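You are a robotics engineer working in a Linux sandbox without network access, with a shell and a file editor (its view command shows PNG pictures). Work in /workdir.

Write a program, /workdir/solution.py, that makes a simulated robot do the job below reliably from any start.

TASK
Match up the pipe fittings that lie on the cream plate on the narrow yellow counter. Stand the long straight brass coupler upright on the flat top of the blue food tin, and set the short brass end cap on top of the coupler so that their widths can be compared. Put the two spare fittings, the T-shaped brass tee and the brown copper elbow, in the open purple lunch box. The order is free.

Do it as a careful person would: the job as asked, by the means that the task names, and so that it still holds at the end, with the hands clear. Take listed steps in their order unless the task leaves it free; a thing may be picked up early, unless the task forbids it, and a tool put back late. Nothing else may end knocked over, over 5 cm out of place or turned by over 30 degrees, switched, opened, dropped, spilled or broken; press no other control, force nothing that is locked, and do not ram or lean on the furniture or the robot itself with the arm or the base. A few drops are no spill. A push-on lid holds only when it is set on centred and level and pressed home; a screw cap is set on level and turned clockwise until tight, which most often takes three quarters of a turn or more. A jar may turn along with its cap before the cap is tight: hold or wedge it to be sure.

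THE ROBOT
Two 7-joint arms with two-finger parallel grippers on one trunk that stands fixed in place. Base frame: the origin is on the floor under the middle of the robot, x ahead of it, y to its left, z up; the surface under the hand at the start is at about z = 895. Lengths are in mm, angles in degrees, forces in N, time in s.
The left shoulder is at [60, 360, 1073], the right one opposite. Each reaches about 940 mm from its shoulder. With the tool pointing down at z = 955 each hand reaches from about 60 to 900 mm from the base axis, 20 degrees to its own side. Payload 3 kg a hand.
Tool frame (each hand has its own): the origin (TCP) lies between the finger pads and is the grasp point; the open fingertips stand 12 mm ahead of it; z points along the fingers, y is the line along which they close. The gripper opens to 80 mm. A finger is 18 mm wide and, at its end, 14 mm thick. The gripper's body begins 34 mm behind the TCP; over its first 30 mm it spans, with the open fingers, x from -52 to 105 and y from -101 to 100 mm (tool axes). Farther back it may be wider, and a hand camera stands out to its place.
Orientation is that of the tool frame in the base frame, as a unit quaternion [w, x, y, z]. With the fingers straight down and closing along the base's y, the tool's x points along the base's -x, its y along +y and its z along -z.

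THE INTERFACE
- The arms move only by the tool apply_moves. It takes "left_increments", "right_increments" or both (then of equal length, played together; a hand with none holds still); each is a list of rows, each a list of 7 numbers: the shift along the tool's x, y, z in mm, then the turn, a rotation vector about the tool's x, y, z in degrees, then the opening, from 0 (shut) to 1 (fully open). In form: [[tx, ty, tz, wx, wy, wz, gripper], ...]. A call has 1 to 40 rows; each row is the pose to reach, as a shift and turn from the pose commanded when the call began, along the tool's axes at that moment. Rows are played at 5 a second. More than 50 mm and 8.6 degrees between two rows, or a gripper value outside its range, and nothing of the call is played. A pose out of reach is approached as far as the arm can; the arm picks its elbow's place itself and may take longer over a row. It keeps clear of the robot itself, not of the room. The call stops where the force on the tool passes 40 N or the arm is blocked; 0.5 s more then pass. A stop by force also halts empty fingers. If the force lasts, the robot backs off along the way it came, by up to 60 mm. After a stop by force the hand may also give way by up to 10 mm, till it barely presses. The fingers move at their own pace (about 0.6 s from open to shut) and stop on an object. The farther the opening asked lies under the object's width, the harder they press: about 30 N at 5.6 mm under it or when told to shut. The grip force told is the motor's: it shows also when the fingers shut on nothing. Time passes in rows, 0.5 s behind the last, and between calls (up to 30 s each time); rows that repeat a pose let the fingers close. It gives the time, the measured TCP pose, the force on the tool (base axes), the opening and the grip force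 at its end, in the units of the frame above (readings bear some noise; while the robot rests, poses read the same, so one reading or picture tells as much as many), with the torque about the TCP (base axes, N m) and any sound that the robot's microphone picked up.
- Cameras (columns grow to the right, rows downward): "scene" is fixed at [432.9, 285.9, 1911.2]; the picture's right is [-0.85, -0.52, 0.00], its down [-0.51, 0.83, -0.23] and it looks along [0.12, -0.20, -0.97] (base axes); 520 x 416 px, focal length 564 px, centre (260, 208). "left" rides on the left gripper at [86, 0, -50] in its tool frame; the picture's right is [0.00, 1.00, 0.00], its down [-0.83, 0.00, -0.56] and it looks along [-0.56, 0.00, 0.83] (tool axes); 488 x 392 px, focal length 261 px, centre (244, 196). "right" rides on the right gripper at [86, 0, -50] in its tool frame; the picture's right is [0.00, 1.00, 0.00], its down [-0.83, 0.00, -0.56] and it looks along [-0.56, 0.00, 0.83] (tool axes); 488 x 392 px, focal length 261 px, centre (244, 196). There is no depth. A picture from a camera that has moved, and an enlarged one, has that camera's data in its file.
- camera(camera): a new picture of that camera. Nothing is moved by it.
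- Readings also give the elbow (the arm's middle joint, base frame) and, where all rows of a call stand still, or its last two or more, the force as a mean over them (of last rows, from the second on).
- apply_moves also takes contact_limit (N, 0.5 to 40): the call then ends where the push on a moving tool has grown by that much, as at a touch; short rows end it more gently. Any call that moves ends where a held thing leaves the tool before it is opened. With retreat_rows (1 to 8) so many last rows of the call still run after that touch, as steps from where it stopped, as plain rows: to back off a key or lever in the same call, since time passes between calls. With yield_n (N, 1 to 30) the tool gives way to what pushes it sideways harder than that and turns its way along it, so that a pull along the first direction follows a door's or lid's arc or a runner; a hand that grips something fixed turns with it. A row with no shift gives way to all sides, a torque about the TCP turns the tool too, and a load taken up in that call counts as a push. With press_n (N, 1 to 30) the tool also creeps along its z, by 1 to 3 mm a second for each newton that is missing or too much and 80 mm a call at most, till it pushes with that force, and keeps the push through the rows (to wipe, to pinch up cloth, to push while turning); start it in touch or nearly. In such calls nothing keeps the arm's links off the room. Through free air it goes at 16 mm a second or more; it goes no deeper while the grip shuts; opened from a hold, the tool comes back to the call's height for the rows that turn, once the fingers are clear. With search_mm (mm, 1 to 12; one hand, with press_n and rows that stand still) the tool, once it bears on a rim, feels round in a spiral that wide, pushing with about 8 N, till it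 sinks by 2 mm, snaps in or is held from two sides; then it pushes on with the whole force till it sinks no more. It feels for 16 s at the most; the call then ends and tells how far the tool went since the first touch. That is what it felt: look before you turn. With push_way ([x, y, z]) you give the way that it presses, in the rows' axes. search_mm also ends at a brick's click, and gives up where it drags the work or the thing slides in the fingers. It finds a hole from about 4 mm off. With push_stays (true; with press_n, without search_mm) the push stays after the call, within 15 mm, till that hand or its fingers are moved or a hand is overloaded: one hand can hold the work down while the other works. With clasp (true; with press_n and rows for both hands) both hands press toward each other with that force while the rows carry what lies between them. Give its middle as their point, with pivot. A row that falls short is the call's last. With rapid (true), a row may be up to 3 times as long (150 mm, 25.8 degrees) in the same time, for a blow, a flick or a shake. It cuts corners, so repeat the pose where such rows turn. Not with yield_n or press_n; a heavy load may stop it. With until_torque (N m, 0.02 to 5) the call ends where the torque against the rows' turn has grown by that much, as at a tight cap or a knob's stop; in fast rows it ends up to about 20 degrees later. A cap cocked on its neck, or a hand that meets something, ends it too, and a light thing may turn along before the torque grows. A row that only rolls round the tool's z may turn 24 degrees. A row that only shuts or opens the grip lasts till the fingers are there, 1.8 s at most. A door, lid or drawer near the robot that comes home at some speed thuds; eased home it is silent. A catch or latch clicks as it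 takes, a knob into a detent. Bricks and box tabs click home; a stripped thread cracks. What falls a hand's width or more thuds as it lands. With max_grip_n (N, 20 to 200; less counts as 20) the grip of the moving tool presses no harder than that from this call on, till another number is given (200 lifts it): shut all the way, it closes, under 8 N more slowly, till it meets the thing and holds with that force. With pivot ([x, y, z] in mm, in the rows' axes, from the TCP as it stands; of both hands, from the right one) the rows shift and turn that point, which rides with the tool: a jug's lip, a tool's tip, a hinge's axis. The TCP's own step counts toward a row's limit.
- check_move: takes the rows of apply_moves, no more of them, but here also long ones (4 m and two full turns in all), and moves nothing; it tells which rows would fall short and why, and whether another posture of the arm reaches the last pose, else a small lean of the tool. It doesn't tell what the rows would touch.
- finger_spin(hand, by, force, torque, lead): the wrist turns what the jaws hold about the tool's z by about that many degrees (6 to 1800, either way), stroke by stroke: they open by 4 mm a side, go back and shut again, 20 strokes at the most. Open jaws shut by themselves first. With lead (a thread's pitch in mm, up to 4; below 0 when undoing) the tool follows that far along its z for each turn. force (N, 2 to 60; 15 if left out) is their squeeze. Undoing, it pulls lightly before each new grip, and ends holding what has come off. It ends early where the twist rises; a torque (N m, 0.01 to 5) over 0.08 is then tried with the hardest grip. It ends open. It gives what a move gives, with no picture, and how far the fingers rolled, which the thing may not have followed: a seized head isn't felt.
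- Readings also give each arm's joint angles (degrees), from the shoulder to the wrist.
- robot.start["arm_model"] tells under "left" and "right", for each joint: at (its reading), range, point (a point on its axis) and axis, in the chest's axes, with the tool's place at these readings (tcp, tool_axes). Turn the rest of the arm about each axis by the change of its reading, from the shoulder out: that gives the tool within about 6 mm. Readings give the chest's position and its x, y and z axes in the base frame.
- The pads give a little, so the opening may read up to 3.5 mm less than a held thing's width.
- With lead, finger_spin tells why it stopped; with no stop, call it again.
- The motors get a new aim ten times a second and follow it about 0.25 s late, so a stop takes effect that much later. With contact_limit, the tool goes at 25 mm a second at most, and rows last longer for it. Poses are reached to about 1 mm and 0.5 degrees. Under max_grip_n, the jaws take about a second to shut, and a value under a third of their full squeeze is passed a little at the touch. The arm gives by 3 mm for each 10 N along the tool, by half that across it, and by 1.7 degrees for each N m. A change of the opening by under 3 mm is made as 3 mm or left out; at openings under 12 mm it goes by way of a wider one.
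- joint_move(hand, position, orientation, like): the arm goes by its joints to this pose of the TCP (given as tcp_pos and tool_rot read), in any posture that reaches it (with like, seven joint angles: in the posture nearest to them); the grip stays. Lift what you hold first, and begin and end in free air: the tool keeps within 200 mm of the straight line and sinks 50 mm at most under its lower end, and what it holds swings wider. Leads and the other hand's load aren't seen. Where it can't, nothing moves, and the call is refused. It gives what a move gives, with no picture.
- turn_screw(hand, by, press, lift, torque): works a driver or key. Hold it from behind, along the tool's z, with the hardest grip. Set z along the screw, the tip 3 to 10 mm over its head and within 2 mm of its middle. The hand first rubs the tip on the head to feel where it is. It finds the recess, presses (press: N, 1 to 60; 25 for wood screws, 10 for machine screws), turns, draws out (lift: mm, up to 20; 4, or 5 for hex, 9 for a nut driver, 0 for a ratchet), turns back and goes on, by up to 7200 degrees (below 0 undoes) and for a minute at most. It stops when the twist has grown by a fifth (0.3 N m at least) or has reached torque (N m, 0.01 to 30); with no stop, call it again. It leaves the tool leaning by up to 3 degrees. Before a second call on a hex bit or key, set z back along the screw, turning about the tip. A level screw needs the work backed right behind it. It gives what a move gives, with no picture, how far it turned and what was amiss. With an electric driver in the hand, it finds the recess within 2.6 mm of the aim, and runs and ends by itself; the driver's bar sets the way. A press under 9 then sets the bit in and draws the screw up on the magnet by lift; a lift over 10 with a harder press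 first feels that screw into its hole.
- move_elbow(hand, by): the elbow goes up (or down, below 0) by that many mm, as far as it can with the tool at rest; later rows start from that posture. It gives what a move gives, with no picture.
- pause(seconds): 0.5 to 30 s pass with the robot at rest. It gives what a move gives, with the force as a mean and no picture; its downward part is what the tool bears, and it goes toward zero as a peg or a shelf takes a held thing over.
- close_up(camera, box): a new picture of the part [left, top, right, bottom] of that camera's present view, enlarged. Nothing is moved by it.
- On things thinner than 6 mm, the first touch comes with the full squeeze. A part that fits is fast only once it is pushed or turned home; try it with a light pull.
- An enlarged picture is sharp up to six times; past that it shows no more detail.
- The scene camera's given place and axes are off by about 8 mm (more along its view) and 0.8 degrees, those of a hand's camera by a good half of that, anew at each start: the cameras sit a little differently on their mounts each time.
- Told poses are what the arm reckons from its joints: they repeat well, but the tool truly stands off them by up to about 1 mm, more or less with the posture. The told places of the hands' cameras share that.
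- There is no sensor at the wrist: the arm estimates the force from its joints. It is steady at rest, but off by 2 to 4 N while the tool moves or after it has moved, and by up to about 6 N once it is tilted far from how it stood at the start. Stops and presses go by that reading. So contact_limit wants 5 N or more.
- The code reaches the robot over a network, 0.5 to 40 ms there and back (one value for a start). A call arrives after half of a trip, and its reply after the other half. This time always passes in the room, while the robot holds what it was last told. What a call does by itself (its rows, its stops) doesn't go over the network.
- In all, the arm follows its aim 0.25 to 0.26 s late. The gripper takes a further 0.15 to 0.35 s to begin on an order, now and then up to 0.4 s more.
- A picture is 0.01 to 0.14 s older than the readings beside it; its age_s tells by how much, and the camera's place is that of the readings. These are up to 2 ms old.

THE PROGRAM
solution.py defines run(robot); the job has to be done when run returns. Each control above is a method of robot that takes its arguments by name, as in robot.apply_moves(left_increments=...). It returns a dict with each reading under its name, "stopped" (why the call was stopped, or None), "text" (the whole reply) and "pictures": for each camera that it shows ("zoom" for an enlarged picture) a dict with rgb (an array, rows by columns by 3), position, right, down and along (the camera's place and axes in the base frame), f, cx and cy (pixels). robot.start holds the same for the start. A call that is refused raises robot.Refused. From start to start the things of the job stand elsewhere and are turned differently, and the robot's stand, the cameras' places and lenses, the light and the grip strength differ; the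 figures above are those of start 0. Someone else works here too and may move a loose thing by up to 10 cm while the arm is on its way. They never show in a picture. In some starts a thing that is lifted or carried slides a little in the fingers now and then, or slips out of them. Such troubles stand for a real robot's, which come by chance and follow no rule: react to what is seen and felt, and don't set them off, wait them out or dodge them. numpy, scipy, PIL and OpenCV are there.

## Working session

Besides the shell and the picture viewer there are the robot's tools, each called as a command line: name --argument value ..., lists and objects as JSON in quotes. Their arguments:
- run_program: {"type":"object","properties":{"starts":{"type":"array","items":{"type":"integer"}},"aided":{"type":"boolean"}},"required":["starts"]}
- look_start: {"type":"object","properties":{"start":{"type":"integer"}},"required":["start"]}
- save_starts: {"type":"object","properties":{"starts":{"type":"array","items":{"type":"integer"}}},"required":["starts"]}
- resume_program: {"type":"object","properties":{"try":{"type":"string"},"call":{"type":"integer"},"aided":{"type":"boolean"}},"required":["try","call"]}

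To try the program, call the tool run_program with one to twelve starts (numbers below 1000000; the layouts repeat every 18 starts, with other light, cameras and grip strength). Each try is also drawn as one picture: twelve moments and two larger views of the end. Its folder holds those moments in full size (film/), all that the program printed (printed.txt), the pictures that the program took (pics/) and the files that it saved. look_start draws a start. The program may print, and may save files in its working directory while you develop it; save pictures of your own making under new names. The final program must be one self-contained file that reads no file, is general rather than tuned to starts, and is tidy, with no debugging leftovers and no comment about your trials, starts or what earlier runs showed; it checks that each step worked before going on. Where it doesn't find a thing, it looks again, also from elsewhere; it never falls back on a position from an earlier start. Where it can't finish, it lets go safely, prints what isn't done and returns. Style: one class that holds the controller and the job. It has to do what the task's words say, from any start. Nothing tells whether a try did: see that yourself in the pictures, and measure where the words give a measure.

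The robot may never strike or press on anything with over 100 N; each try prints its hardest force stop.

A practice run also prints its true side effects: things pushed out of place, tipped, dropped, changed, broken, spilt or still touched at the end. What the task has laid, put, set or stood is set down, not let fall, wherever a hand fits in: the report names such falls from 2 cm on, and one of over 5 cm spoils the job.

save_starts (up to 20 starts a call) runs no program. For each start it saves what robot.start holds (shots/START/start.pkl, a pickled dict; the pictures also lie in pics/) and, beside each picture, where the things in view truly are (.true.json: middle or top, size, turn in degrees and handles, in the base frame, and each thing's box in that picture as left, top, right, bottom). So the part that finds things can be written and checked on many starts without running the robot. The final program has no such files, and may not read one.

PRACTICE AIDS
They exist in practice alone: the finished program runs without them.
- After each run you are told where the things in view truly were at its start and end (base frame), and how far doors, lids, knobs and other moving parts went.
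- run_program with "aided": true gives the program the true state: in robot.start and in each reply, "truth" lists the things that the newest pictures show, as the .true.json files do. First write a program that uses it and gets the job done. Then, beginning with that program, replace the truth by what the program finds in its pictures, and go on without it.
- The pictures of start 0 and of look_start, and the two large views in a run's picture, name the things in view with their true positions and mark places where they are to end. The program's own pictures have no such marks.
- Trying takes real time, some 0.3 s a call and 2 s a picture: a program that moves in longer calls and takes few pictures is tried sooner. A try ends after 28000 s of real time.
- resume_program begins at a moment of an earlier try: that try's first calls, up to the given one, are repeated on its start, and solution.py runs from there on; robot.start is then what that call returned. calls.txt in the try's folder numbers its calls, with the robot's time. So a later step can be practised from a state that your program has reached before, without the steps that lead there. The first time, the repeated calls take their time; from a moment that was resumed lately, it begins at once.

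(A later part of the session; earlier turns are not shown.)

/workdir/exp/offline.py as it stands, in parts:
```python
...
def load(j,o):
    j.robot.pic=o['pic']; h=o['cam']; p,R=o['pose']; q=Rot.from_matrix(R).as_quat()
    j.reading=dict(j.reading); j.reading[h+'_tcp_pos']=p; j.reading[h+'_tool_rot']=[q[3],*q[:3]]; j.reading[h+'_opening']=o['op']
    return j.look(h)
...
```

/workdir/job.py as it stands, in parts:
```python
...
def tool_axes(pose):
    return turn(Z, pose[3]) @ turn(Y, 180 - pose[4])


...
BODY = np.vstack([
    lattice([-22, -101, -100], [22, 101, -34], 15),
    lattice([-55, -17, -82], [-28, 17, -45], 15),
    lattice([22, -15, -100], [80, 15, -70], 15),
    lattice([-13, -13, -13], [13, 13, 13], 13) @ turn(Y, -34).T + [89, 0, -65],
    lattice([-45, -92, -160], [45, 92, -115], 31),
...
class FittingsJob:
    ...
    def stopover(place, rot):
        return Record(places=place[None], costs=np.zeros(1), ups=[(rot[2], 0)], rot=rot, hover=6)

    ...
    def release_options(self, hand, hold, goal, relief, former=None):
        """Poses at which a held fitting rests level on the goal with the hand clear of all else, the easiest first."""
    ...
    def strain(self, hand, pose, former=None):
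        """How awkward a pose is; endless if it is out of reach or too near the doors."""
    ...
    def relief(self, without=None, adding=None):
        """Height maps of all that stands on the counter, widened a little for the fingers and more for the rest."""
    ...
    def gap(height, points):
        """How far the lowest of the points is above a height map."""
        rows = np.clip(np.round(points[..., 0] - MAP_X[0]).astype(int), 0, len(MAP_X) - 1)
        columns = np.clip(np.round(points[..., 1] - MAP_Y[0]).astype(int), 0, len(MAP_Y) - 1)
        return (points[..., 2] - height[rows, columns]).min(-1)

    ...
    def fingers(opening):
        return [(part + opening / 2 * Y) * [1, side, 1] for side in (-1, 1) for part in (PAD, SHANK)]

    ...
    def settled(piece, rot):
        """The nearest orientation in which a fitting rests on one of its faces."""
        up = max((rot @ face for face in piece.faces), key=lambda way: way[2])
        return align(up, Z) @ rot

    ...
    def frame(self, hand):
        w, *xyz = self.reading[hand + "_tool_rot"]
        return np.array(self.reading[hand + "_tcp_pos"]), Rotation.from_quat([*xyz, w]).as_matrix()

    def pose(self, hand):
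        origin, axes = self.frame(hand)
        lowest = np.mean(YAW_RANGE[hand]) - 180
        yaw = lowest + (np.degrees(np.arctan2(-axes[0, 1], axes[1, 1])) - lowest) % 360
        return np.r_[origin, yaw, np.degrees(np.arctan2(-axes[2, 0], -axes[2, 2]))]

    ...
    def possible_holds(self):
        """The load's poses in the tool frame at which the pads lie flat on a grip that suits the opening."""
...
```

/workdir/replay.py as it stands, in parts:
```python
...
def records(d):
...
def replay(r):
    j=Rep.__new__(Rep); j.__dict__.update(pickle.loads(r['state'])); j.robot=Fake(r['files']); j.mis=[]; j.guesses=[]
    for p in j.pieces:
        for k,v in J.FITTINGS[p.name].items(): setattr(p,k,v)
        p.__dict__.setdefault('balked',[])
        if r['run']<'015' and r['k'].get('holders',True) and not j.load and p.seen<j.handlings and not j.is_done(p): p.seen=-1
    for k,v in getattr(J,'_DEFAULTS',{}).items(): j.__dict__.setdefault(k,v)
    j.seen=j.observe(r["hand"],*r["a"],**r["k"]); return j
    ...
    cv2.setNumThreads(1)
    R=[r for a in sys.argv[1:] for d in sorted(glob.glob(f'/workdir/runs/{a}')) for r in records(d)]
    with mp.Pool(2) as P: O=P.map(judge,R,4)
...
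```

run_program --starts '[42,43,44,45,46,47,48,49,50,51,52,53]' --aided true

```text
start 42: the program ran to its end; ended at 209 s after 259 calls; force stops 0; side effects: none; picture: runs/015_start42/film.png
truly, at the start (base frame, mm): pipe coupler middle [665.0, 90.0, 921.0], turned 0.0 degrees; food tin middle [693.0, -203.0, 945.0], turned 87.0 degrees; pipe cap middle [585.0, 90.0, 909.0], turned 2.0 degrees; pipe tee middle [598.0, 22.0, 911.0], turned 0.0 degrees; lunch box middle [633.0, 386.0, 919.0], turned -178.0 degrees; pipe elbow middle [661.0, 20.0, 909.0], turned 0.0 degrees; right hutch door middle [765.0, -368.0, 1199.0], slid to 0.0 (shut 0.0, open 500.0); left hutch door middle [776.0, 197.0, 1199.0], slid to 0.0 (shut 0.0, open 500.0); enamel plate middle [624.0, 50.0, 907.0], turned 0.0 degrees; shelf cloth middle [801.0, -74.0, 1506.0], its own corners [[736.0, -135.0, 1438.0], [907.0, -141.0, 1521.0], [914.0, -20.0, 1521.0], [740.0, -16.0, 1443.0]], 80% lying open; dish paste tub middle [705.0, 562.0, 968.0], turned -70.0 degrees; dish soap bottle middle [785.0, 588.0, 1026.0], turned 0.0 degrees
truly, at the end (base frame, mm): pipe coupler middle [693.0, -203.0, 1016.0], turned 30.0 degrees; food tin middle [693.0, -203.0, 945.0], turned 87.0 degrees; pipe cap middle [691.0, -202.0, 1046.0], turned 30.0 degrees; pipe tee middle [634.0, 359.0, 910.0], turned -15.0 degrees; lunch box middle [633.0, 386.0, 919.0], turned -179.0 degrees; pipe elbow middle [633.0, 422.0, 908.0], turned -15.0 degrees; right hutch door middle [765.0, -368.0, 1199.0], slid to 0.0 (shut 0.0, open 500.0); left hutch door middle [776.0, 197.0, 1199.0], slid to 0.0 (shut 0.0, open 500.0); water carboy middle [624.0, -565.0, 1110.0], turned -75.0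 degrees; dish paste tub middle [705.0, 562.0, 968.0], turned -70.0 degrees; enamel plate middle [624.0, 50.0, 907.0], turned 0.0 degrees
truly, parts that move: right hutch door slides from 0 (shut) to 500 (open) mm: 0 at the start, 0 to 0 on the way, 0 at the end; left hutch door slides from 0 (shut) to 500 (open) mm: 0 at the start, 0 to 0 on the way, 0 at the end; counter drawer slides from 0 (shut) to 312 (open) mm: 45 at the start, 45 to 45 on the way, 45 at the end
cap: no way to set it down
Done: the coupler stands on the tin with the cap on it; the tee and the elbow are in the box.
calls 259 time 208.6

start 43: the program ran to its end; ended at 182 s after 227 calls; force stops 0; side effects: none; picture: runs/015_start43/film.png
truly, at the start (base frame, mm): pipe coupler middle [715.0, 40.0, 921.0], turned 0.0 degrees; food tin middle [590.0, -171.0, 946.0], turned 89.0 degrees; pipe cap middle [635.0, 40.0, 909.0], turned 2.0 degrees; pipe tee middle [648.0, -28.0, 911.0], turned 0.0 degrees; lunch box middle [698.0, 281.0, 919.0], turned 173.0 degrees; pipe elbow middle [711.0, -30.0, 909.0], turned 0.0 degrees; left hutch door middle [826.0, 147.0, 1199.0], slid to 0.0 (shut 0.0, open 500.0); right hutch door middle [815.0, -418.0, 1199.0], slid to 0.0 (shut 0.0, open 500.0); dish paste tub middle [755.0, 512.0, 968.0], turned -70.0 degrees; dish soap bottle middle [835.0, 538.0, 1026.0], turned 0.0 degrees; enamel plate middle [674.0, 0.0, 907.0], turned 0.0 degrees; shelf cloth middle [851.0, -124.0, 1506.0], its own corners [[786.0, -185.0, 1438.0], [957.0, -191.0, 1521.0], [964.0, -70.0, 1521.0], [790.0, -66.0, 1443.0]], 80% lying open
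truly, at the end (base frame, mm): pipe coupler middle [591.0, -171.0, 1017.0], turned -30.0 degrees; food tin middle [590.0, -171.0, 946.0], turned 89.0 degrees; pipe cap middle [591.0, -170.0, 1047.0], turned 30.0 degrees; pipe tee middle [693.0, 245.0, 910.0], turned 44.0 degrees; lunch box middle [698.0, 281.0, 919.0], turned 173.0 degrees; pipe elbow middle [699.0, 303.0, 908.0], turned 0.0 degrees; right hutch door middle [815.0, -418.0, 1199.0], slid to 0.0 (shut 0.0, open 500.0); left hutch door middle [826.0, 147.0, 1199.0], slid to 0.0 (shut 0.0, open 500.0); water carboy middle [674.0, -615.0, 1110.0], turned -75.0 degrees; dish paste tub middle [755.0, 512.0, 968.0], turned -70.0 degrees
truly, parts that move: left hutch door slides from 0 (shut) to 500 (open) mm: 0 at the start, 0 to 0 on the way, 0 at the end; right hutch door slides from 0 (shut) to 500 (open) mm: 0 at the start, 0 to 0 on the way, 0 at the end; counter drawer slides from 0 (shut) to 312 (open) mm: 45 at the start, 45 to 45 on the way, 45 at the end
Done: the coupler stands on the tin with the cap on it; the tee and the elbow are in the box.
calls 227 time 182.2

start 44: the program ran to its end; ended at 170 s after 225 calls; force stops 0; side effects: none; picture: runs/015_start44/film.png
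truly, at the start (base frame, mm): pipe coupler middle [665.0, 40.0, 921.0], turned 0.0 degrees; food tin middle [633.0, -226.0, 945.0], turned 179.0 degrees; pipe cap middle [585.0, 40.0, 909.0], turned 2.0 degrees; pipe tee middle [598.0, -28.0, 911.0], turned 0.0 degrees; lunch box middle [604.0, 245.0, 919.0], turned 154.0 degrees; pipe elbow middle [661.0, -30.0, 909.0], turned 0.0 degrees; left hutch door middle [776.0, 147.0, 1199.0], slid to 0.0 (shut 0.0, open 500.0); enamel plate middle [624.0, 0.0, 907.0], turned 0.0 degrees; right hutch door middle [765.0, -418.0, 1199.0], slid to 0.0 (shut 0.0, open 500.0); dish paste tub middle [705.0, 512.0, 968.0], turned -70.0 degrees; counter drawer middle [694.0, 202.0, 751.0], slid to 45.0 (shut 0.0, open 312.0); dish soap bottle middle [785.0, 538.0, 1026.0], turned 0.0 degrees; shelf cloth middle [801.0, -124.0, 1506.0], its own corners [[736.0, -185.0, 1438.0], [907.0, -191.0, 1521.0], [914.0, -70.0, 1521.0], [740.0, -66.0, 1443.0]], 80% lying open
truly, at the end (base frame, mm): pipe coupler middle [634.0, -226.0, 1016.0], turned 30.0 degrees; food tin middle [633.0, -226.0, 945.0], turned 179.0 degrees; pipe cap middle [633.0, -226.0, 1046.0], turned 30.0 degrees; pipe tee middle [590.0, 215.0, 910.0], turned 30.0 degrees; lunch box middle [604.0, 245.0, 919.0], turned 154.0 degrees; pipe elbow middle [616.0, 271.0, 908.0], turned 14.0 degrees; right hutch door middle [765.0, -418.0, 1199.0], slid to 0.0 (shut 0.0, open 500.0); left hutch door middle [776.0, 147.0, 1199.0], slid to 0.0 (shut 0.0, open 500.0); water carboy middle [624.0, -615.0, 1110.0], turned -75.0 degrees
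truly, parts that move: left hutch door slides from 0 (shut) to 500 (open) mm: 0 at the start, 0 to 0 on the way, 0 at the end; right hutch door slides from 0 (shut) to 500 (open) mm: 0 at the start, 0 to 0 on the way, 0 at the end; counter drawer slides from 0 (shut) to 312 (open) mm: 45 at the start, 45 to 45 on the way, 45 at the end
Done: the coupler stands on the tin with the cap on it; the tee and the elbow are in the box.
calls 225 time 169.7

start 45: the program ran to its end; ended at 166 s after 221 calls; force stops 0; side effects: none; picture: runs/015_start45/film.png
truly, at the start (base frame, mm): pipe coupler middle [715.0, 40.0, 921.0], turned 0.0 degrees; food tin middle [708.0, -269.0, 945.0], turned 121.0 degrees; pipe cap middle [635.0, 40.0, 909.0], turned 2.0 degrees; pipe tee middle [648.0, -28.0, 911.0], turned 0.0 degrees; lunch box middle [654.0, 298.0, 919.0], turned 37.0 degrees; pipe elbow middle [711.0, -30.0, 909.0], turned 0.0 degrees; left hutch door middle [826.0, 147.0, 1199.0], slid to 0.0 (shut 0.0, open 500.0); right hutch door middle [815.0, -418.0, 1199.0], slid to 0.0 (shut 0.0, open 500.0); enamel plate middle [674.0, 0.0, 907.0], turned 0.0 degrees; dish paste tub middle [755.0, 512.0, 968.0], turned -70.0 degrees; shelf cloth middle [851.0, -124.0, 1506.0], its own corners [[786.0, -185.0, 1438.0], [957.0, -191.0, 1521.0], [964.0, -70.0, 1521.0], [790.0, -66.0, 1443.0]], 80% lying open
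truly, at the end (base frame, mm): pipe coupler middle [709.0, -269.0, 1016.0], turned 30.0 degrees; food tin middle [708.0, -269.0, 945.0], turned 121.0 degrees; pipe cap middle [707.0, -269.0, 1046.0], turned 30.0 degrees; pipe tee middle [674.0, 272.0, 910.0], turned -15.0 degrees; lunch box middle [654.0, 298.0, 919.0], turned 37.0 degrees; pipe elbow middle [632.0, 325.0, 908.0], turned 0.0 degrees; right hutch door middle [815.0, -418.0, 1199.0], slid to 0.0 (shut 0.0, open 500.0); left hutch door middle [826.0, 147.0, 1199.0], slid to 0.0 (shut 0.0, open 500.0); water carboy middle [674.0, -615.0, 1110.0], turned -75.0 degrees; dish paste tub middle [755.0, 512.0, 968.0], turned -70.0 degrees
truly, parts that move: left hutch door slides from 0 (shut) to 500 (open) mm: 0 at the start, 0 to 0 on the way, 0 at the end; right hutch door slides from 0 (shut) to 500 (open) mm: 0 at the start, 0 to 0 on the way, 0 at the end; counter drawer slides from 0 (shut) to 312 (open) mm: 45 at the start, 45 to 45 on the way, 45 at the end
Done: the coupler stands on the tin with the cap on it; the tee and the elbow are in the box.
calls 221 time 165.9

start 46: the program ran to its end; ended at 167 s after 224 calls; force stops 0; side effects: none; picture: runs/015_start46/film.png
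truly, at the start (base frame, mm): pipe coupler middle [715.0, 90.0, 921.0], turned 0.0 degrees; food tin middle [739.0, -140.0, 945.0], turned 54.0 degrees; pipe cap middle [635.0, 90.0, 909.0], turned 2.0 degrees; pipe tee middle [648.0, 22.0, 911.0], turned 0.0 degrees; lunch box middle [658.0, 341.0, 920.0], turned 58.0 degrees; pipe elbow middle [711.0, 20.0, 909.0], turned 0.0 degrees; right hutch door middle [815.0, -368.0, 1199.0], slid to 0.0 (shut 0.0, open 500.0); water carboy middle [674.0, -565.0, 1110.0], turned -75.0 degrees; left hutch door middle [826.0, 197.0, 1199.0], slid to 0.0 (shut 0.0, open 500.0); enamel plate middle [674.0, 50.0, 907.0], turned 0.0 degrees; shelf cloth middle [851.0, -74.0, 1506.0], its own corners [[786.0, -135.0, 1438.0], [957.0, -141.0, 1521.0], [964.0, -20.0, 1521.0], [790.0, -16.0, 1443.0]], 80% lying open
truly, at the end (base frame, mm): pipe coupler middle [740.0, -140.0, 1016.0], turned -30.0 degrees; food tin middle [739.0, -140.0, 945.0], turned 55.0 degrees; pipe cap middle [739.0, -140.0, 1046.0], turned 30.0 degrees; pipe tee middle [686.0, 323.0, 910.0], turned 15.0 degrees; lunch box middle [658.0, 341.0, 919.0], turned 58.0 degrees; pipe elbow middle [626.0, 359.0, 909.0], turned 16.0 degrees; right hutch door middle [815.0, -368.0, 1199.0], slid to 0.0 (shut 0.0, open 500.0); water carboy middle [674.0, -565.0, 1110.0], turned -75.0 degrees; left hutch door middle [826.0, 197.0, 1199.0], slid to 0.0 (shut 0.0, open 500.0); dish paste tub middle [755.0, 562.0, 968.0], turned -70.0 degrees; enamel plate middle [674.0, 50.0, 907.0], turned 0.0 degrees
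truly, parts that move: right hutch door slides from 0 (shut) to 500 (open) mm: 0 at the start, 0 to 0 on the way, 0 at the end; left hutch door slides from 0 (shut) to 500 (open) mm: 0 at the start, 0 to 0 on the way, 0 at the end; counter drawer slides from 0 (shut) to 312 (open) mm: 45 at the start, 45 to 45 on the way, 45 at the end
Done: the coupler stands on the tin with the cap on it; the tee and the elbow are in the box.
calls 224 time 167.1

start 47: the program ran to its end; ended at 173 s after 225 calls; force stops 0; side effects: none; picture: runs/015_start47/film.png
truly, at the start (base frame, mm): pipe coupler middle [715.0, 40.0, 921.0], turned 0.0 degrees; food tin middle [690.0, -324.0, 945.0], turned 145.0 degrees; pipe cap middle [635.0, 40.0, 909.0], turned 2.0 degrees; pipe tee middle [648.0, -28.0, 911.0], turned 0.0 degrees; lunch box middle [649.0, 218.0, 920.0], turned -77.0 degrees; pipe elbow middle [711.0, -30.0, 909.0], turned 0.0 degrees; left hutch door middle [826.0, 147.0, 1199.0], slid to 0.0 (shut 0.0, open 500.0); right hutch door middle [815.0, -418.0, 1199.0], slid to 0.0 (shut 0.0, open 500.0); dish paste tub middle [755.0, 512.0, 968.0], turned -70.0 degrees; water carboy middle [674.0, -615.0, 1110.0], turned -75.0 degrees; dish soap bottle middle [835.0, 538.0, 1026.0], turned 0.0 degrees; enamel plate middle [674.0, 0.0, 907.0], turned 0.0 degrees
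truly, at the end (base frame, mm): pipe coupler middle [691.0, -323.0, 1016.0], turned -30.0 degrees; food tin middle [690.0, -324.0, 945.0], turned 145.0 degrees; pipe cap middle [690.0, -323.0, 1046.0], turned -30.0 degrees; pipe tee middle [614.0, 210.0, 911.0], turned -30.0 degrees; lunch box middle [649.0, 218.0, 920.0], turned -76.0 degrees; pipe elbow middle [678.0, 225.0, 908.0], turned -30.0 degrees; right hutch door middle [815.0, -418.0, 1199.0], slid to 0.0 (shut 0.0, open 500.0); left hutch door middle [826.0, 147.0, 1199.0], slid to 0.0 (shut 0.0, open 500.0); water carboy middle [674.0, -615.0, 1110.0], turned -75.0 degrees
truly, parts that move: left hutch door slides from 0 (shut) to 500 (open) mm: 0 at the start, 0 to 0 on the way, 0 at the end; right hutch door slides from 0 (shut) to 500 (open) mm: 0 at the start, 0 to 0 on the way, 0 at the end; counter drawer slides from 0 (shut) to 312 (open) mm: 45 at the start, 45 to 45 on the way, 45 at the end
Done: the coupler stands on the tin with the cap on it; the tee and the elbow are in the box.
calls 225 time 173.3

start 48: the program ran to its end; ended at 175 s after 229 calls; force stops 0; side effects: none; picture: runs/015_start48/film.png
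truly, at the start (base frame, mm): pipe coupler middle [715.0, 40.0, 921.0], turned 0.0 degrees; food tin middle [679.0, -237.0, 945.0], turned 144.0 degrees; pipe cap middle [635.0, 40.0, 909.0], turned 2.0 degrees; pipe tee middle [648.0, -28.0, 911.0], turned 0.0 degrees; lunch box middle [720.0, 277.0, 919.0], turned -5.0 degrees; pipe elbow middle [711.0, -30.0, 909.0], turned 0.0 degrees; right hutch door middle [815.0, -418.0, 1199.0], slid to 0.0 (shut 0.0, open 500.0); left hutch door middle [826.0, 147.0, 1199.0], slid to 0.0 (shut 0.0, open 500.0); water carboy middle [674.0, -615.0, 1110.0], turned -75.0 degrees; shelf cloth middle [851.0, -124.0, 1506.0], its own corners [[786.0, -185.0, 1438.0], [957.0, -191.0, 1521.0], [964.0, -70.0, 1521.0], [790.0, -66.0, 1443.0]], 80% lying open; enamel plate middle [674.0, 0.0, 907.0], turned 0.0 degrees; dish paste tub middle [755.0, 512.0, 968.0], turned -70.0 degrees
truly, at the end (base frame, mm): pipe coupler middle [680.0, -237.0, 1016.0], turned -30.0 degrees; food tin middle [679.0, -237.0, 945.0], turned 144.0 degrees; pipe cap middle [678.0, -236.0, 1046.0], turned 30.0 degrees; pipe tee middle [719.0, 254.0, 910.0], turned -1.0 degrees; lunch box middle [720.0, 277.0, 919.0], turned -5.0 degrees; pipe elbow middle [716.0, 309.0, 908.0], turned -105.0 degrees; right hutch door middle [815.0, -418.0, 1199.0], slid to 0.0 (shut 0.0, open 500.0); left hutch door middle [826.0, 147.0, 1199.0], slid to 0.0 (shut 0.0, open 500.0); water carboy middle [674.0, -615.0, 1110.0], turned -75.0 degrees; dish paste tub middle [755.0, 512.0, 968.0], turned -70.0 degrees
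truly, parts that move: right hutch door slides from 0 (shut) to 500 (open) mm: 0 at the start, 0 to 0 on the way, 0 at the end; left hutch door slides from 0 (shut) to 500 (open) mm: 0 at the start, 0 to 0 on the way, 0 at the end; counter drawer slides from 0 (shut) to 312 (open) mm: 45 at the start, 45 to 45 on the way, 45 at the end
Done: the coupler stands on the tin with the cap on it; the tee and the elbow are in the box.
calls 229 time 175.2

start 49: the program ran to its end; ended at 168 s after 224 calls; force stops 0; side effects: none; picture: runs/015_start49/film.png
truly, at the start (base frame, mm): pipe coupler middle [765.0, 40.0, 921.0], turned 0.0 degrees; food tin middle [704.0, -223.0, 945.0], turned -109.0 degrees; pipe cap middle [685.0, 40.0, 909.0], turned 2.0 degrees; pipe tee middle [698.0, -28.0, 911.0], turned 0.0 degrees; lunch box middle [685.0, 261.0, 920.0], turned -31.0 degrees; pipe elbow middle [761.0, -30.0, 909.0], turned 0.0 degrees; right hutch door middle [865.0, -418.0, 1199.0], slid to 0.0 (shut 0.0, open 500.0); left hutch door middle [876.0, 147.0, 1199.0], slid to 0.0 (shut 0.0, open 500.0); water carboy middle [724.0, -615.0, 1110.0], turned -75.0 degrees
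truly, at the end (base frame, mm): pipe coupler middle [705.0, -223.0, 1016.0], turned -30.0 degrees; food tin middle [704.0, -223.0, 945.0], turned -109.0 degrees; pipe cap middle [703.0, -222.0, 1046.0], turned 30.0 degrees; pipe tee middle [703.0, 291.0, 910.0], turned 15.0 degrees; lunch box middle [685.0, 261.0, 920.0], turned -31.0 degrees; pipe elbow middle [666.0, 231.0, 909.0], turned 0.0 degrees; right hutch door middle [865.0, -418.0, 1199.0], slid to 0.0 (shut 0.0, open 500.0); water carboy middle [724.0, -615.0, 1110.0], turned -75.0 degrees; left hutch door middle [876.0, 147.0, 1199.0], slid to 0.0 (shut 0.0, open 500.0); dish paste tub middle [805.0, 512.0, 968.0], turned -70.0 degrees
truly, parts that move: right hutch door slides from 0 (shut) to 500 (open) mm: 0 at the start, 0 to 0 on the way, 0 at the end; left hutch door slides from 0 (shut) to 500 (open) mm: 0 at the start, 0 to 0 on the way, 0 at the end; counter drawer slides from 0 (shut) to 312 (open) mm: 45 at the start, 45 to 45 on the way, 45 at the end
Done: the coupler stands on the tin with the cap on it; the tee and the elbow are in the box.
calls 224 time 168.4

start 50: the program ran to its end; ended at 181 s after 234 calls; force stops 0; side effects: none; picture: runs/015_start50/film.png
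truly, at the start (base frame, mm): pipe coupler middle [665.0, -10.0, 921.0], turned 0.0 degrees; food tin middle [627.0, -331.0, 945.0], turned -37.0 degrees; pipe cap middle [585.0, -10.0, 909.0], turned 2.0 degrees; pipe tee middle [598.0, -78.0, 911.0], turned 0.0 degrees; lunch box middle [586.0, 236.0, 919.0], turned -3.0 degrees; pipe elbow middle [661.0, -80.0, 909.0], turned 0.0 degrees; left hutch door middle [776.0, 97.0, 1199.0], slid to 0.0 (shut 0.0, open 500.0); dish paste tub middle [705.0, 462.0, 968.0], turned -70.0 degrees; dish soap bottle middle [785.0, 488.0, 1026.0], turned 0.0 degrees; right hutch door middle [765.0, -468.0, 1199.0], slid to 0.0 (shut 0.0, open 500.0); enamel plate middle [624.0, -50.0, 907.0], turned 0.0 degrees; shelf cloth middle [801.0, -174.0, 1506.0], its own corners [[736.0, -235.0, 1438.0], [907.0, -241.0, 1521.0], [914.0, -120.0, 1521.0], [740.0, -116.0, 1443.0]], 80% lying open
truly, at the end (base frame, mm): pipe coupler middle [628.0, -332.0, 1016.0], turned 30.0 degrees; food tin middle [627.0, -331.0, 945.0], turned -37.0 degrees; pipe cap middle [627.0, -331.0, 1046.0], turned 30.0 degrees; pipe tee middle [589.0, 259.0, 910.0], turned 0.0 degrees; lunch box middle [586.0, 236.0, 919.0], turned -3.0 degrees; pipe elbow middle [585.0, 206.0, 908.0], turned -59.0 degrees; right hutch door middle [765.0, -468.0, 1199.0], slid to 0.0 (shut 0.0, open 500.0); dish paste tub middle [705.0, 462.0, 968.0], turned -70.0 degrees; left hutch door middle [776.0, 97.0, 1199.0], slid to 0.0 (shut 0.0, open 500.0); dish soap bottle middle [785.0, 488.0, 1026.0], turned 0.0 degrees; water carboy middle [624.0, -665.0, 1110.0], turned -75.0 degrees; enamel plate middle [625.0, -50.0, 907.0], turned 0.0 degrees
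truly, parts that move: left hutch door slides from 0 (shut) to 500 (open) mm: 0 at the start, 0 to 0 on the way, 0 at the end; right hutch door slides from 0 (shut) to 500 (open) mm: 0 at the start, 0 to 0 on the way, 0 at the end; counter drawer slides from 0 (shut) to 312 (open) mm: 45 at the start, 45 to 45 on the way, 45 at the end
Done: the coupler stands on the tin with the cap on it; the tee and the elbow are in the box.
calls 234 time 181.0

start 51: the program ran to its end; ended at 167 s after 229 calls; force stops 0; side effects: none; picture: runs/015_start51/film.png
truly, at the start (base frame, mm): pipe coupler middle [765.0, 90.0, 921.0], turned 0.0 degrees; food tin middle [735.0, -171.0, 945.0], turned 4.0 degrees; pipe cap middle [685.0, 90.0, 909.0], turned 2.0 degrees; pipe tee middle [698.0, 22.0, 911.0], turned 0.0 degrees; lunch box middle [716.0, 288.0, 919.0], turned 56.0 degrees; pipe elbow middle [761.0, 20.0, 909.0], turned 0.0 degrees; right hutch door middle [865.0, -368.0, 1199.0], slid to 0.0 (shut 0.0, open 500.0); left hutch door middle [876.0, 197.0, 1199.0], slid to 0.0 (shut 0.0, open 500.0); water carboy middle [724.0, -565.0, 1110.0], turned -75.0 degrees; shelf cloth middle [901.0, -74.0, 1506.0], its own corners [[836.0, -135.0, 1438.0], [1007.0, -141.0, 1521.0], [1014.0, -20.0, 1521.0], [840.0, -16.0, 1443.0]], 80% lying open; enamel plate middle [724.0, 50.0, 907.0], turned 0.0 degrees
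truly, at the end (base frame, mm): pipe coupler middle [736.0, -171.0, 1016.0], turned -30.0 degrees; food tin middle [735.0, -171.0, 945.0], turned 5.0 degrees; pipe cap middle [734.0, -171.0, 1046.0], turned 30.0 degrees; pipe tee middle [739.0, 272.0, 910.0], turned 15.0 degrees; lunch box middle [716.0, 288.0, 919.0], turned 56.0 degrees; pipe elbow middle [686.0, 309.0, 908.0], turned 1.0 degrees; water carboy middle [724.0, -565.0, 1110.0], turned -75.0 degrees; right hutch door middle [865.0, -368.0, 1199.0], slid to 0.0 (shut 0.0, open 500.0); left hutch door middle [876.0, 197.0, 1199.0], slid to 0.0 (shut 0.0, open 500.0)
truly, parts that move: right hutch door slides from 0 (shut) to 500 (open) mm: 0 at the start, 0 to 0 on the way, 0 at the end; left hutch door slides from 0 (shut) to 500 (open) mm: 0 at the start, 0 to 0 on the way, 0 at the end; counter drawer slides from 0 (shut) to 312 (open) mm: 45 at the start, 45 to 45 on the way, 45 at the end
cap: no way to set it down
Done: the coupler stands on the tin with the cap on it; the tee and the elbow are in the box.
calls 229 time 167.1

start 52: the program ran to its end; ended at 180 s after 227 calls; force stops 0; side effects: none; picture: runs/015_start52/film.png
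truly, at the start (base frame, mm): pipe coupler middle [765.0, 40.0, 921.0], turned 0.0 degrees; food tin middle [696.0, -324.0, 945.0], turned 1.0 degrees; pipe cap middle [685.0, 40.0, 909.0], turned 2.0 degrees; pipe tee middle [698.0, -28.0, 911.0], turned 0.0 degrees; lunch box middle [667.0, 246.0, 920.0], turned 8.0 degrees; pipe elbow middle [761.0, -30.0, 909.0], turned 0.0 degrees; right hutch door middle [865.0, -418.0, 1199.0], slid to 0.0 (shut 0.0, open 500.0); enamel plate middle [724.0, 0.0, 907.0], turned 0.0 degrees; left hutch door middle [876.0, 147.0, 1199.0], slid to 0.0 (shut 0.0, open 500.0); water carboy middle [724.0, -615.0, 1110.0], turned -75.0 degrees; shelf cloth middle [901.0, -124.0, 1506.0], its own corners [[836.0, -185.0, 1438.0], [1007.0, -191.0, 1521.0], [1014.0, -70.0, 1521.0], [840.0, -66.0, 1443.0]], 80% lying open
truly, at the end (base frame, mm): pipe coupler middle [695.0, -324.0, 1016.0], turned -30.0 degrees; food tin middle [696.0, -324.0, 945.0], turned 1.0 degrees; pipe cap middle [695.0, -325.0, 1046.0], turned 30.0 degrees; pipe tee middle [672.0, 218.0, 910.0], turned -15.0 degrees; lunch box middle [667.0, 246.0, 920.0], turned 8.0 degrees; pipe elbow middle [662.0, 282.0, 909.0], turned -31.0 degrees; right hutch door middle [865.0, -418.0, 1199.0], slid to 0.0 (shut 0.0, open 500.0); water carboy middle [724.0, -615.0, 1110.0], turned -75.0 degrees; left hutch door middle [876.0, 147.0, 1199.0], slid to 0.0 (shut 0.0, open 500.0); dish paste tub middle [805.0, 512.0, 968.0], turned -70.0 degrees
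truly, parts that move: right hutch door slides from 0 (shut) to 500 (open) mm: 0 at the start, 0 to 0 on the way, 0 at the end; left hutch door slides from 0 (shut) to 500 (open) mm: 0 at the start, 0 to 0 on the way, 0 at the end; counter drawer slides from 0 (shut) to 312 (open) mm: 45 at the start, 45 to 45 on the way, 45 at the end
Done: the coupler stands on the tin with the cap on it; the tee and the elbow are in the box.
calls 227 time 179.8

start 53: the program ran to its end; ended at 173 s after 227 calls; force stops 0; side effects: none; picture: runs/015_start53/film.png
truly, at the start (base frame, mm): pipe coupler middle [715.0, 90.0, 921.0], turned 0.0 degrees; food tin middle [608.0, -214.0, 945.0], turned 20.0 degrees; pipe cap middle [635.0, 90.0, 909.0], turned 2.0 degrees; pipe tee middle [648.0, 22.0, 911.0], turned 0.0 degrees; lunch box middle [670.0, 281.0, 919.0], turned 168.0 degrees; pipe elbow middle [711.0, 20.0, 909.0], turned 0.0 degrees; right hutch door middle [815.0, -368.0, 1199.0], slid to 0.0 (shut 0.0, open 500.0); water carboy middle [674.0, -565.0, 1110.0], turned -75.0 degrees; left hutch door middle [826.0, 197.0, 1199.0], slid to 0.0 (shut 0.0, open 500.0); enamel plate middle [674.0, 50.0, 907.0], turned 0.0 degrees
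truly, at the end (base frame, mm): pipe coupler middle [608.0, -214.0, 1016.0], turned -30.0 degrees; food tin middle [608.0, -214.0, 945.0], turned 20.0 degrees; pipe cap middle [609.0, -214.0, 1046.0], turned 29.0 degrees; pipe tee middle [675.0, 310.0, 910.0], turned 0.0 degrees; lunch box middle [670.0, 281.0, 919.0], turned 168.0 degrees; pipe elbow middle [663.0, 245.0, 908.0], turned 30.0 degrees; right hutch door middle [815.0, -368.0, 1199.0], slid to 0.0 (shut 0.0, open 500.0); water carboy middle [674.0, -565.0, 1110.0], turned -75.0 degrees; left hutch door middle [826.0, 197.0, 1199.0], slid to 0.0 (shut 0.0, open 500.0); enamel plate middle [674.0, 50.0, 907.0], turned 0.0 degrees; dish paste tub middle [755.0, 562.0, 968.0], turned -70.0 degrees
truly, parts that move: right hutch door slides from 0 (shut) to 500 (open) mm: 0 at the start, 0 to 0 on the way, 0 at the end; left hutch door slides from 0 (shut) to 500 (open) mm: 0 at the start, 0 to 0 on the way, 0 at the end; counter drawer slides from 0 (shut) to 312 (open) mm: 45 at the start, 45 to 45 on the way, 45 at the end
Done: the coupler stands on the tin with the cap on it; the tee and the elbow are in the box.
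calls 227 time 173.2
```

```bash
cd /workdir && python3 ev.py 015; for s in 42 51; do grep -n "FAIL cap" -B16 -A14 runs/015_start$s/log.txt | cut -c1-250; echo; done
```

```text
015_start42 cour capr> capr> capr teel> teel elbl> elbl
     FAIL cap no way to set it down
     61 45.8 r 6 [606.6  83.2 939.2 -10.9   0.7] op 0.0 30.3 F [-0.4, -1.6, -0.4]  stopped in row 4 (right hand): the held thing left the tool; the commanded pose is now the measured one 
     slide cap [ 1.  -0.2  3.2] @107
     slide elbow [-0.3  0.1  3.1] @231
     slide elbow [ 0.4 -0.1  3.7] @235
015_start43 cour capr> capr teel> teel elbl> elbl
015_start44 cour capr> capr teel> teel elbl> elbl
015_start45 cour capr> capr teel> teel elbl> elbl
015_start46 cour capr> capr teel> teel elbl> elbl
015_start47 cour capr> capr teel> teel elbl> elbl
015_start48 cour capr> capr teel> teel elbl> elbl
015_start49 cour capr> capr teel> teel elbl> elbl
     slide elbow [0.8 0.  3.1] @204
015_start50 cour capr> capr teel> teel elbl> elbl
     err box [0.9 5.9] @213
015_start51 cour capr> capr teel> teel elbl> elbl
     FAIL cap no way to set it down
015_start52 cour capr> capr teel> teel elbl> elbl
     slide cap [0.8 0.  2.5] @89
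015_start53 cour capr> capr teel> teel elbl> elbl
29-37 27.4 r 1 [ 690.1 -203.  1040.6    0.    11.6] op 23.7 38.9 F [-2.9, -2.3, -0.6]   
30-38 29.8 r 11 [ 691.1 -202.2 1026.7    0.    11.6] op 23.7 38.6 F [-1.8, -2.1, 2.9] 6 stopped in row 9 (right hand): the force on the tool changed by as much as was asked; the commanded pose now l 
31-39 30.9 r 1 [ 691.  -202.2 1026.6    0.    11.6] op 34.8 0.0 F [-1.9, -1.6, 2.4]   
32-40 32.1 r 3 [ 691.1 -202.4 1061.8    0.1   11.6] op 34.8 0.2 F [-1.7, -1.2, -0.8]   
33-41 33.1 r 2 [ 667.2 -202.3 1095.8    0.    11.6] op 34.8 0.0 F [-0.7, -1.3, 0.5]   
34-43   SEE tin[ 691.3 -203.2  995. ]e[-1.7 -0.2] coupler[ 691.4 -202.6 1016.4]t0e[-1.6  0.4  0.4] | cou0.09
35-STEP cap
36-44 35.7 r 9 [ 564.2   50.1 1089.5   -0.1   12.4] op 34.8 0.0 F [-1.1, -2.1, 0.3]   
37-46   SEE plate[623.5  48.4 900. ]e[-0.5 -1.6] cap[584.4  88.2 907.9]t1e[-0.6 -1.8 -1.1] elbow[660.3  18.5 908.5]t0e[-0.7 -1.5 -0.5] tee[597.4  20.5 910.1]t0e[-0.6 -1.5 -0.9] | cap0.04 tee0.08 elb0.07
38-WAY cap right [609.5  76.5 900. ] 1.1s
39-53 39.7 r 9 [583.4  89.  958.8 -30.3  -0.2] op 38.7 0.1 F [-1.5, -1.8, 2.5]   
40-54   SEE cap[585.1  89.7 907.6]t0e[ 0.1 -0.3 -1.4] | cap0.07
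41-55 40.5 r 1 [585.7  88.9 953.  -28.8  -0.2] op 38.7 0.1 F [-1.6, -1.8, 2.5]   
42-56 42.2 r 6 [585.   90.  923.7 -28.8  -0.2] op 38.7 0.1 F [-1.7, -1.9, 1.2] 8  
43-57   SEE cap[585.1  89.7 907.7]t1e[ 0.1 -0.3 -1.3] | cap0.08
44-58 43.5 r 1 [585.   90.  923.6 -28.8   0.3] op 26.4 38.7 F [-1.2, -2.7, 0.8]   
45:FAIL cap no way to set it down
46-STEP cap
47-60 44.5 r 1 [584.8  89.6 939.9 -28.8   0.2] op 26.4 38.6 F [0.5, -0.3, -1.5]   
48-61 45.8 r 6 [606.6  83.2 939.2 -10.9   0.7] op 0.0 30.3 F [-0.4, -1.6, -0.4]  stopped in row 4 (right hand): the held thing left the tool; the commanded pose is now the measured one 
49-62 47.1 r 1 [606.7  82.9 939.2 -10.9   0.8] op 39.9 0.1 F [-0.8, -1.5, -0.2]   
50-STEP cap
51-64 50.0 r 1 [606.7  82.4 964.1 -11.    0.7] op 39.9 0.1 F [-0.8, -0.6, 0.3]   
52-65 51.7 r 6 [ 564.3   50.  1090.3    0.1   11.9] op 39.9 0.0 F [0.5, 0.7, -0.2]   
53-67   SEE plate[623.   48.5 900. ]e[-1.  -1.5] elbow[659.9  18.9 908.6]t0e[-1.1 -1.1 -0.4] tee[597.1  20.8 910.2]t0e[-0.9 -1.2 -0.8] cap[597.4  86.  908. ]t0e[-1.6 -1.  -1. ] | cap0.12 tee0.08 elb0.05
54-WAY cap right [609.5  76.5 900. ] 1.1s
55-74 57.9 r 20 [598.9  80.9 950.1 101.1  11.7] op 39.9 0.2 F [-0.8, -1.8, 1.4]   
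56-75   SEE cap[598.4  85.  907.6]t1e[-0.6 -2.  -1.4] | cap0.03
57-76 58.7 r 1 [599.6  78.8 944.5 102.   11.9] op 39.9 0.0 F [0.8, -1.0, 1.7]   
58-77 60.4 r 6 [599.6  78.8 914.3 101.9  12.3] op 39.9 0.0 F [-0.1, -1.7, 2.8] 8  
59-78   SEE cap[598.4  85.  907.6]t1e[-0.6 -2.  -1.4] | cap0.02

35-44 32.6 r 2 [ 710.8 -170.5 1096.    -0.3   11.9] op 34.6 0.1 F [-1.6, -0.7, -1.5]   
36-46   SEE tin[ 734.9 -170.5  995. ]e[-0.1  0.5] coupler[ 735.6 -170.9 1016.8]t0e[-0.4  0.1  0.8] | cou0.10
37-STEP cap
38-47 34.9 r 8 [ 663.1   50.7 1090.4    0.1   12. ] op 34.6 0.1 F [-0.5, -2.5, -0.7]   
39-49   SEE plate[724.1  49.4 900. ]e[ 0.1 -0.6] box[715.4 287.5 899. ]e[-0.6 -0.5] elbow[760.9  19.1 908.6]t0e[-0.1  0.1 -0.4] tee[698.4  21.4 910. ]t0e[ 0.4 -0.6 -1. ] cap[685.9  89.2 907.8]t1e[ 0.9 -0.8 -1.2] | cap0.10 tee0.08 elb0.04
40-WAY cap right [684.5  65.5 900. ] 0.8s
41-56 37.6 r 5 [690.1  87.5 957.3 -30.5   5.8] op 38.9 0.1 F [-2.9, -1.2, -0.2]   
42-57   SEE cap[686.2  89.1 907.6]t1e[ 1.2 -0.9 -1.4] | cap0.08
43-58 38.3 r 1 [689.5  87.  952.1 -29.1   5.8] op 38.9 0.0 F [-1.9, -2.0, 0.3]   
44-59 40.0 r 6 [690.6  86.3 922.2 -29.2   5.8] op 38.9 0.1 F [-1.2, 0.1, -0.4] 8  
45-60   SEE cap[686.   89.  908.3]t1e[ 1.  -1.  -0.7] | cap0.10 teeinf teeinf elbinf elbinf
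46-61 41.3 r 1 [690.6  86.4 922.5 -29.2   6.4] op 26.7 30.8 F [-1.7, -0.1, 0.4]   
47-63 42.0 r 1 [690.6  85.8 937.5 -29.1   6.4] op 26.7 30.9 F [-3.0, -1.7, -1.4]   
48-64 42.7 r 1 [688.1  63.1 937.4 -30.1   7.4] op 26.7 31.5 F [-1.2, 0.6, -1.3]   
49-65 43.4 r 1 [689.2  63.4 932.8 -30.2   7.6] op 26.7 30.9 F [-3.5, -1.7, 4.0]   
50-66   SEE cap[684.3  66.1 918.3]t1e[ 0.3  0.1 -0.7]T1 elbow[760.7  18.9 908.9]t1e[-0.3 -1.1 -0.1] tee[698.7  21.3 910. ]t0e[ 0.7 -0.7 -1. ] LOAD cap[684.3  66.1 918.3]t1e[ 0.3  0.1 -0.7]T1 [ 7.4 -0.2 13.6] | cap0.02 cap0.02 tee0.07 elb0.03
51:FAIL cap no way to set it down
52-STEP cap
53-68 44.4 r 1 [689.1  63.  935.7 -30.2   7.7] op 26.7 30.9 F [-1.0, -0.2, -1.4]   
54-69 46.1 r 6 [729.6  77.7 939.8   0.    7.1] op 26.7 30.8 F [-2.8, -1.2, -1.0]   
55-70 46.9 r 1 [729.4  77.8 927.9  -0.1   6.7] op 26.7 31.1 F [-2.0, -0.7, -1.0]   
56-71   SEE cap[723.1  77.8 913.6]t0e[ 0.1 -0.2 -1.4] LOAD cap[723.1  77.8 913.6]t0e[ 0.1 -0.2 -1.4] [ 7.9  0.  13.5] | cap0.02 cap0.50
57-73 47.7 r 1 [729.4  77.8 928.4  -0.1   6.7] op 26.7 31.1 F [-1.9, -0.8, -0.5]   
58-74 49.6 r 7 [729.9  77.4 922.7  -0.    6.9] op 26.7 31.1 F [-1.5, -0.6, 0.4] 6 stopped in row 7 (right hand): the force on the tool changed by as much as was asked; the commanded pose now l 
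59-75 50.5 r 1 [729.9  77.4 922.6  -0.    6.9] op 38.0 0.0 F [-1.8, -0.4, -0.2]   
60-76 51.6 r 3 [729.8  77.6 956.9  -0.1   7.1] op 38.0 0.0 F [-1.8, -0.4, 0.2]   
61-STEP cap
62-77 53.2 r 5 [ 665.    48.6 1090.5    0.2   12.1] op 38.0 0.1 F [-2.1, 0.1, -2.8]   
63-79   SEE plate[724.   48.7 900. ]e[ 0.  -1.3] box[715.4 287.5 899. ]e[-0.6 -0.5] elbow[760.8  18.8 908.7]t0e[-0.2 -1.2 -0.3] tee[698.1  21.3 910.5]t0e[ 0.1 -0.7 -0.5] cap[723.7  76.9 907.9]t0e[-0.3 -0.1 -1.1] | cap0.09 tee0.09 elb0.02
64-WAY cap right None 0.7s
65-84 55.9 r 5 [722.   76.9 948.2   0.6   5.7] op 38.0 0.2 F [-1.6, -0.7, -0.5]   
```

```bash
cd /workdir && cat > p1.py <<'EOF'
from replay import *
from types import SimpleNamespace as R_
for run,c0,c,place in (('015_start51',49,66,[684.5,65.5,900]),('015_start42',46,57,[609.5,76.5,900])):
    R=records('/workdir/runs/'+run)
    j0=replay([r for r in R if r['call']==c0][0]); cap=j0.things['cap']; rot=j0.settled(cap,cap.rot)
    j=replay([r for r in R if r['call']==c][0]); cap=j.things['cap']
    if not j.load:
        o,a=j.frame('right'); j.load=R_(hand='right',piece=cap,pos=(cap.pos-o)@a,rot=a.T@cap.rot); j.reading['right_opening']=26.4
        j.load.pos,j.load.rot=j.possible_holds()[0]
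    goal=j.stopover(np.array(place),rot); rel=j.relief(without=cap)
    print(run,j.plate.pos,j0.plate.pos,j.pose('right'),j.load.pos,'\n',np.round(rot*10),np.round(cap.rot*10))
    print([(o.pose,o.cost) for o in j.release_options('right',j.load,goal,rel)])
    hold=j.load; up=hold.rot@goal.ups[0][0]; tilt=np.degrees(np.arctan2(-up[0],-up[2])); needed=goal.rot@(J.tool_axes([0,0,0,0,tilt])@hold.rot).T; yaw=np.degrees(np.arctan2(needed[1,0],needed[0,0]))
    axes=J.tool_axes([0,0,0,yaw,tilt]); pts=np.vstack(cap.parts)@hold.rot.T@axes.T; org=goal.places[0]-pts[:,2].min()*J.Z-axes@hold.pos
    op=j.reading['right_opening']+11
    f=org+np.vstack(j.fingers(op))@axes.T; b=org+J.BODY@axes.T
    print(yaw,tilt,org,j.gap(rel.near,f)-1,j.gap(rel.wide,b)-4, f[j.gap(rel.near,f[:,None]).argmin()], b[j.gap(rel.wide,b[:,None]).argmin()],j.strain('right',np.r_[org,yaw,tilt]))
EOF
python3 p1.py
```

```text
015_start51 [724.5  49.3 900. ] [724.1  49.4 900. ] [689.2  63.4 932.8 -30.2   7.6] [ 7.4 -0.2 13.6] 
 [[10.  0. -0.]
 [-0. 10. -0.]
 [ 0. -0. 10.]] [[10.  0. -0.]
 [-0. 10.  0.]
 [ 0. -0. 10.]]
[]
-30.164720952890608 6.840119127272673 [689.6  62.8 922.7] -9.696194563014274 30.79025709084283 [689.   41.3 912.3] [623.7   0.9 953.8] 0.4776743881115393
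015_start42 [624.3  49.9 900. ] [623.5  48.4 900. ] [585.   90.  923.7 -28.8  -0.2] [-0.3 -0.  16. ] 
 [[10.  0.  0.]
 [-0. 10. -0.]
 [-0. -0. 10.]] [[10. -0.  0.]
 [ 0. 10. -0.]
 [-0.  0. 10.]]
[]
-30.243115015235553 0.8134860528681287 [609.   76.8 924.2] -9.295472491196733 33.15436738531605 [600.5  43.9 912.8] [578.6  11.  958.3] 0.6092421436424894
```

```bash
cd /workdir && cat exp/plan.py | head -50; sed -n 1,200p exp/boxes.py
```

```text
from offline import *
def world(px,py,tin,box):
    j=J.FittingsJob(Fake(pickle.load(open('/workdir/shots/0/start.pkl','rb'))))
    j.park=lambda h:None
    j.plate.pos=np.array([px,py,900.]); j.back=px+106; j.tin.pos=np.array([px+tin[0],py+tin[1],995.]); j.box.pos=np.array([px+box[0],py+box[1],899.]); j.box.yaw=box[2]
    for n,o in (('coupler',(41,40,21)),('cap',(-39,40,8.2)),('tee',(-26,-28,11)),('elbow',(37,-30,9))):
        p=j.things[n]; p.pos=np.array([px,py,900.])+o; p.rot=np.eye(3)
    return j
def sim(j):
  for p in j.pieces:
    h='left' if p.base=='box' else 'right'
    for k in range(3):
        t0=time.time(); d=j.plan_grasp(h,p,j.goal(p)); 
        hh,st=j.choose_way(h,p); t1=time.time()-t0
        print(p.name,'direct',d and (np.r_[d.pose[:3]-p.pos,d.pose[3:]],d.opening,round(d.cost,1)),'stop',st and (hh,st.places[0]-p.pos,np.degrees(np.arctan2(*(st.rot@p.rot.T)[1::-1,0])).round()),round(t1,1))
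        if not st: break
        p.rot=st.rot; p.pos=st.places[0]+j.rest_height(p,st.rot)*J.Z; p.shifted=True
    g=j.goal(p); gr=j.plan_grasp(h,p,g); ax=J.tool_axes(gr.pose)
    r=j.release_options(h,J.Record(piece=p,width=gr.opening-11,pos=(p.pos-gr.pose[:3])@ax,rot=ax.T@p.rot),g,j.relief(without=p))[0]
    a2=J.tool_axes(r.pose); p.pos=r.pose[:3]+a2@ax.T@(p.pos-gr.pose[:3]); p.rot=a2@ax.T@p.rot
    print('    release',r.pose,round(r.cost,1),j.is_done(p))
if __name__=='__main__':
    sim(world(674,50,(-32,-214),(-38,366,93))); print(); sim(world(724,-50,(69,-171),(30,230,-17)))
from plan import *
import multiprocessing as mp
def case(k):
    rng=np.random.default_rng(k); px=rng.choice([624,674,724]); py=rng.choice([-50,0,50]); yaw=rng.uniform(0,180)
    ext=57.5*abs(np.cos(np.radians(yaw)))+87.5*abs(np.sin(np.radians(yaw)))
    j=world(px,py,(0,-250),(rng.uniform(-1,1)*(112-ext)*.9,rng.uniform(220,370),yaw)); j.ends={1:py+480,-1:530-py}
    j.things['coupler'].pos=j.tin.pos+[0,0,21]; j.things['cap'].pos=j.tin.pos+[0,0,50.2]
    out=[]; h='left'; true=j.box.pos.copy(); t0=time.time()
    for p in j.pieces[2:]:
        for n in range(3):
            try: hh,st=j.choose_way(h,p)
            except RuntimeError: return k,False,f'noway {p.name} yaw{yaw:.0f} {true}'
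            if not st: break
            p.rot=st.rot; p.pos=st.places[0]+j.rest_height(p,st.rot)*J.Z; p.shifted=True
        gr=j.plan_grasp(h,p,j.goal(p)); ax=J.tool_axes(gr.pose)
        j.reading=dict(j.reading); j.reading['left_opening']=gr.opening-11+.8
        j.load=J.Record(hand=h,piece=p,pos=(p.pos-gr.pose[:3])@ax,rot=ax.T@p.rot); p0,r0=j.load.pos,j.load.rot; fails=0
        for n in range(6):
            j.box.pos=true+[rng.normal(0,2),rng.normal(0,1.5),0]; j.box.yaw=yaw+rng.normal(0,1.5)
            j.load.pos=p0+rng.normal(0,.7,3)+[0,0,rng.choice([0,0,5])]; j.load.rot=J.turn(J.Y,rng.normal(0,5))@r0
            o=j.release_options(h,j.load,j.goal(p),j.relief(without=p))
            if o: r=o[0]; a2=J.tool_axes(r.pose); P=r.pose[:3]+a2@j.load.pos; R=a2@j.load.rot
            else:
                fails+=1
                if len(sys.argv)>2: print(p.name,j.load.pos,p0,Rot.from_matrix(j.load.rot@r0.T).as_rotvec(degrees=True),gr.pose)
        if fails: return k,False,f'{p.name} fails {fails} yaw{yaw:.0f} {true} {out}'
        p.pos,p.rot=P,R; j.load=None; loc=(P-true)@J.turn(J.Z,yaw)
        out.append(f'{p.name[0]} w{gr.opening-11:.0f} at({loc[0]:.0f},{loc[1]:.0f}) rel{(r.pose[3]-yaw)%180:.0f}')
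    return k,True,f'yaw{yaw:.0f} {out} {time.time()-t0:.0f}s'
if __name__=='__main__':
    cv2.setNumThreads(1)
    with mp.Pool(2) as P: R=P.map(case,range(int(sys.argv[1])))
    print(sum(r[1] for r in R),'of',len(R))
    for r in R[:14]: print(r[2])
    for r in R:
        if not r[1]: print(r[0],r[2])
```

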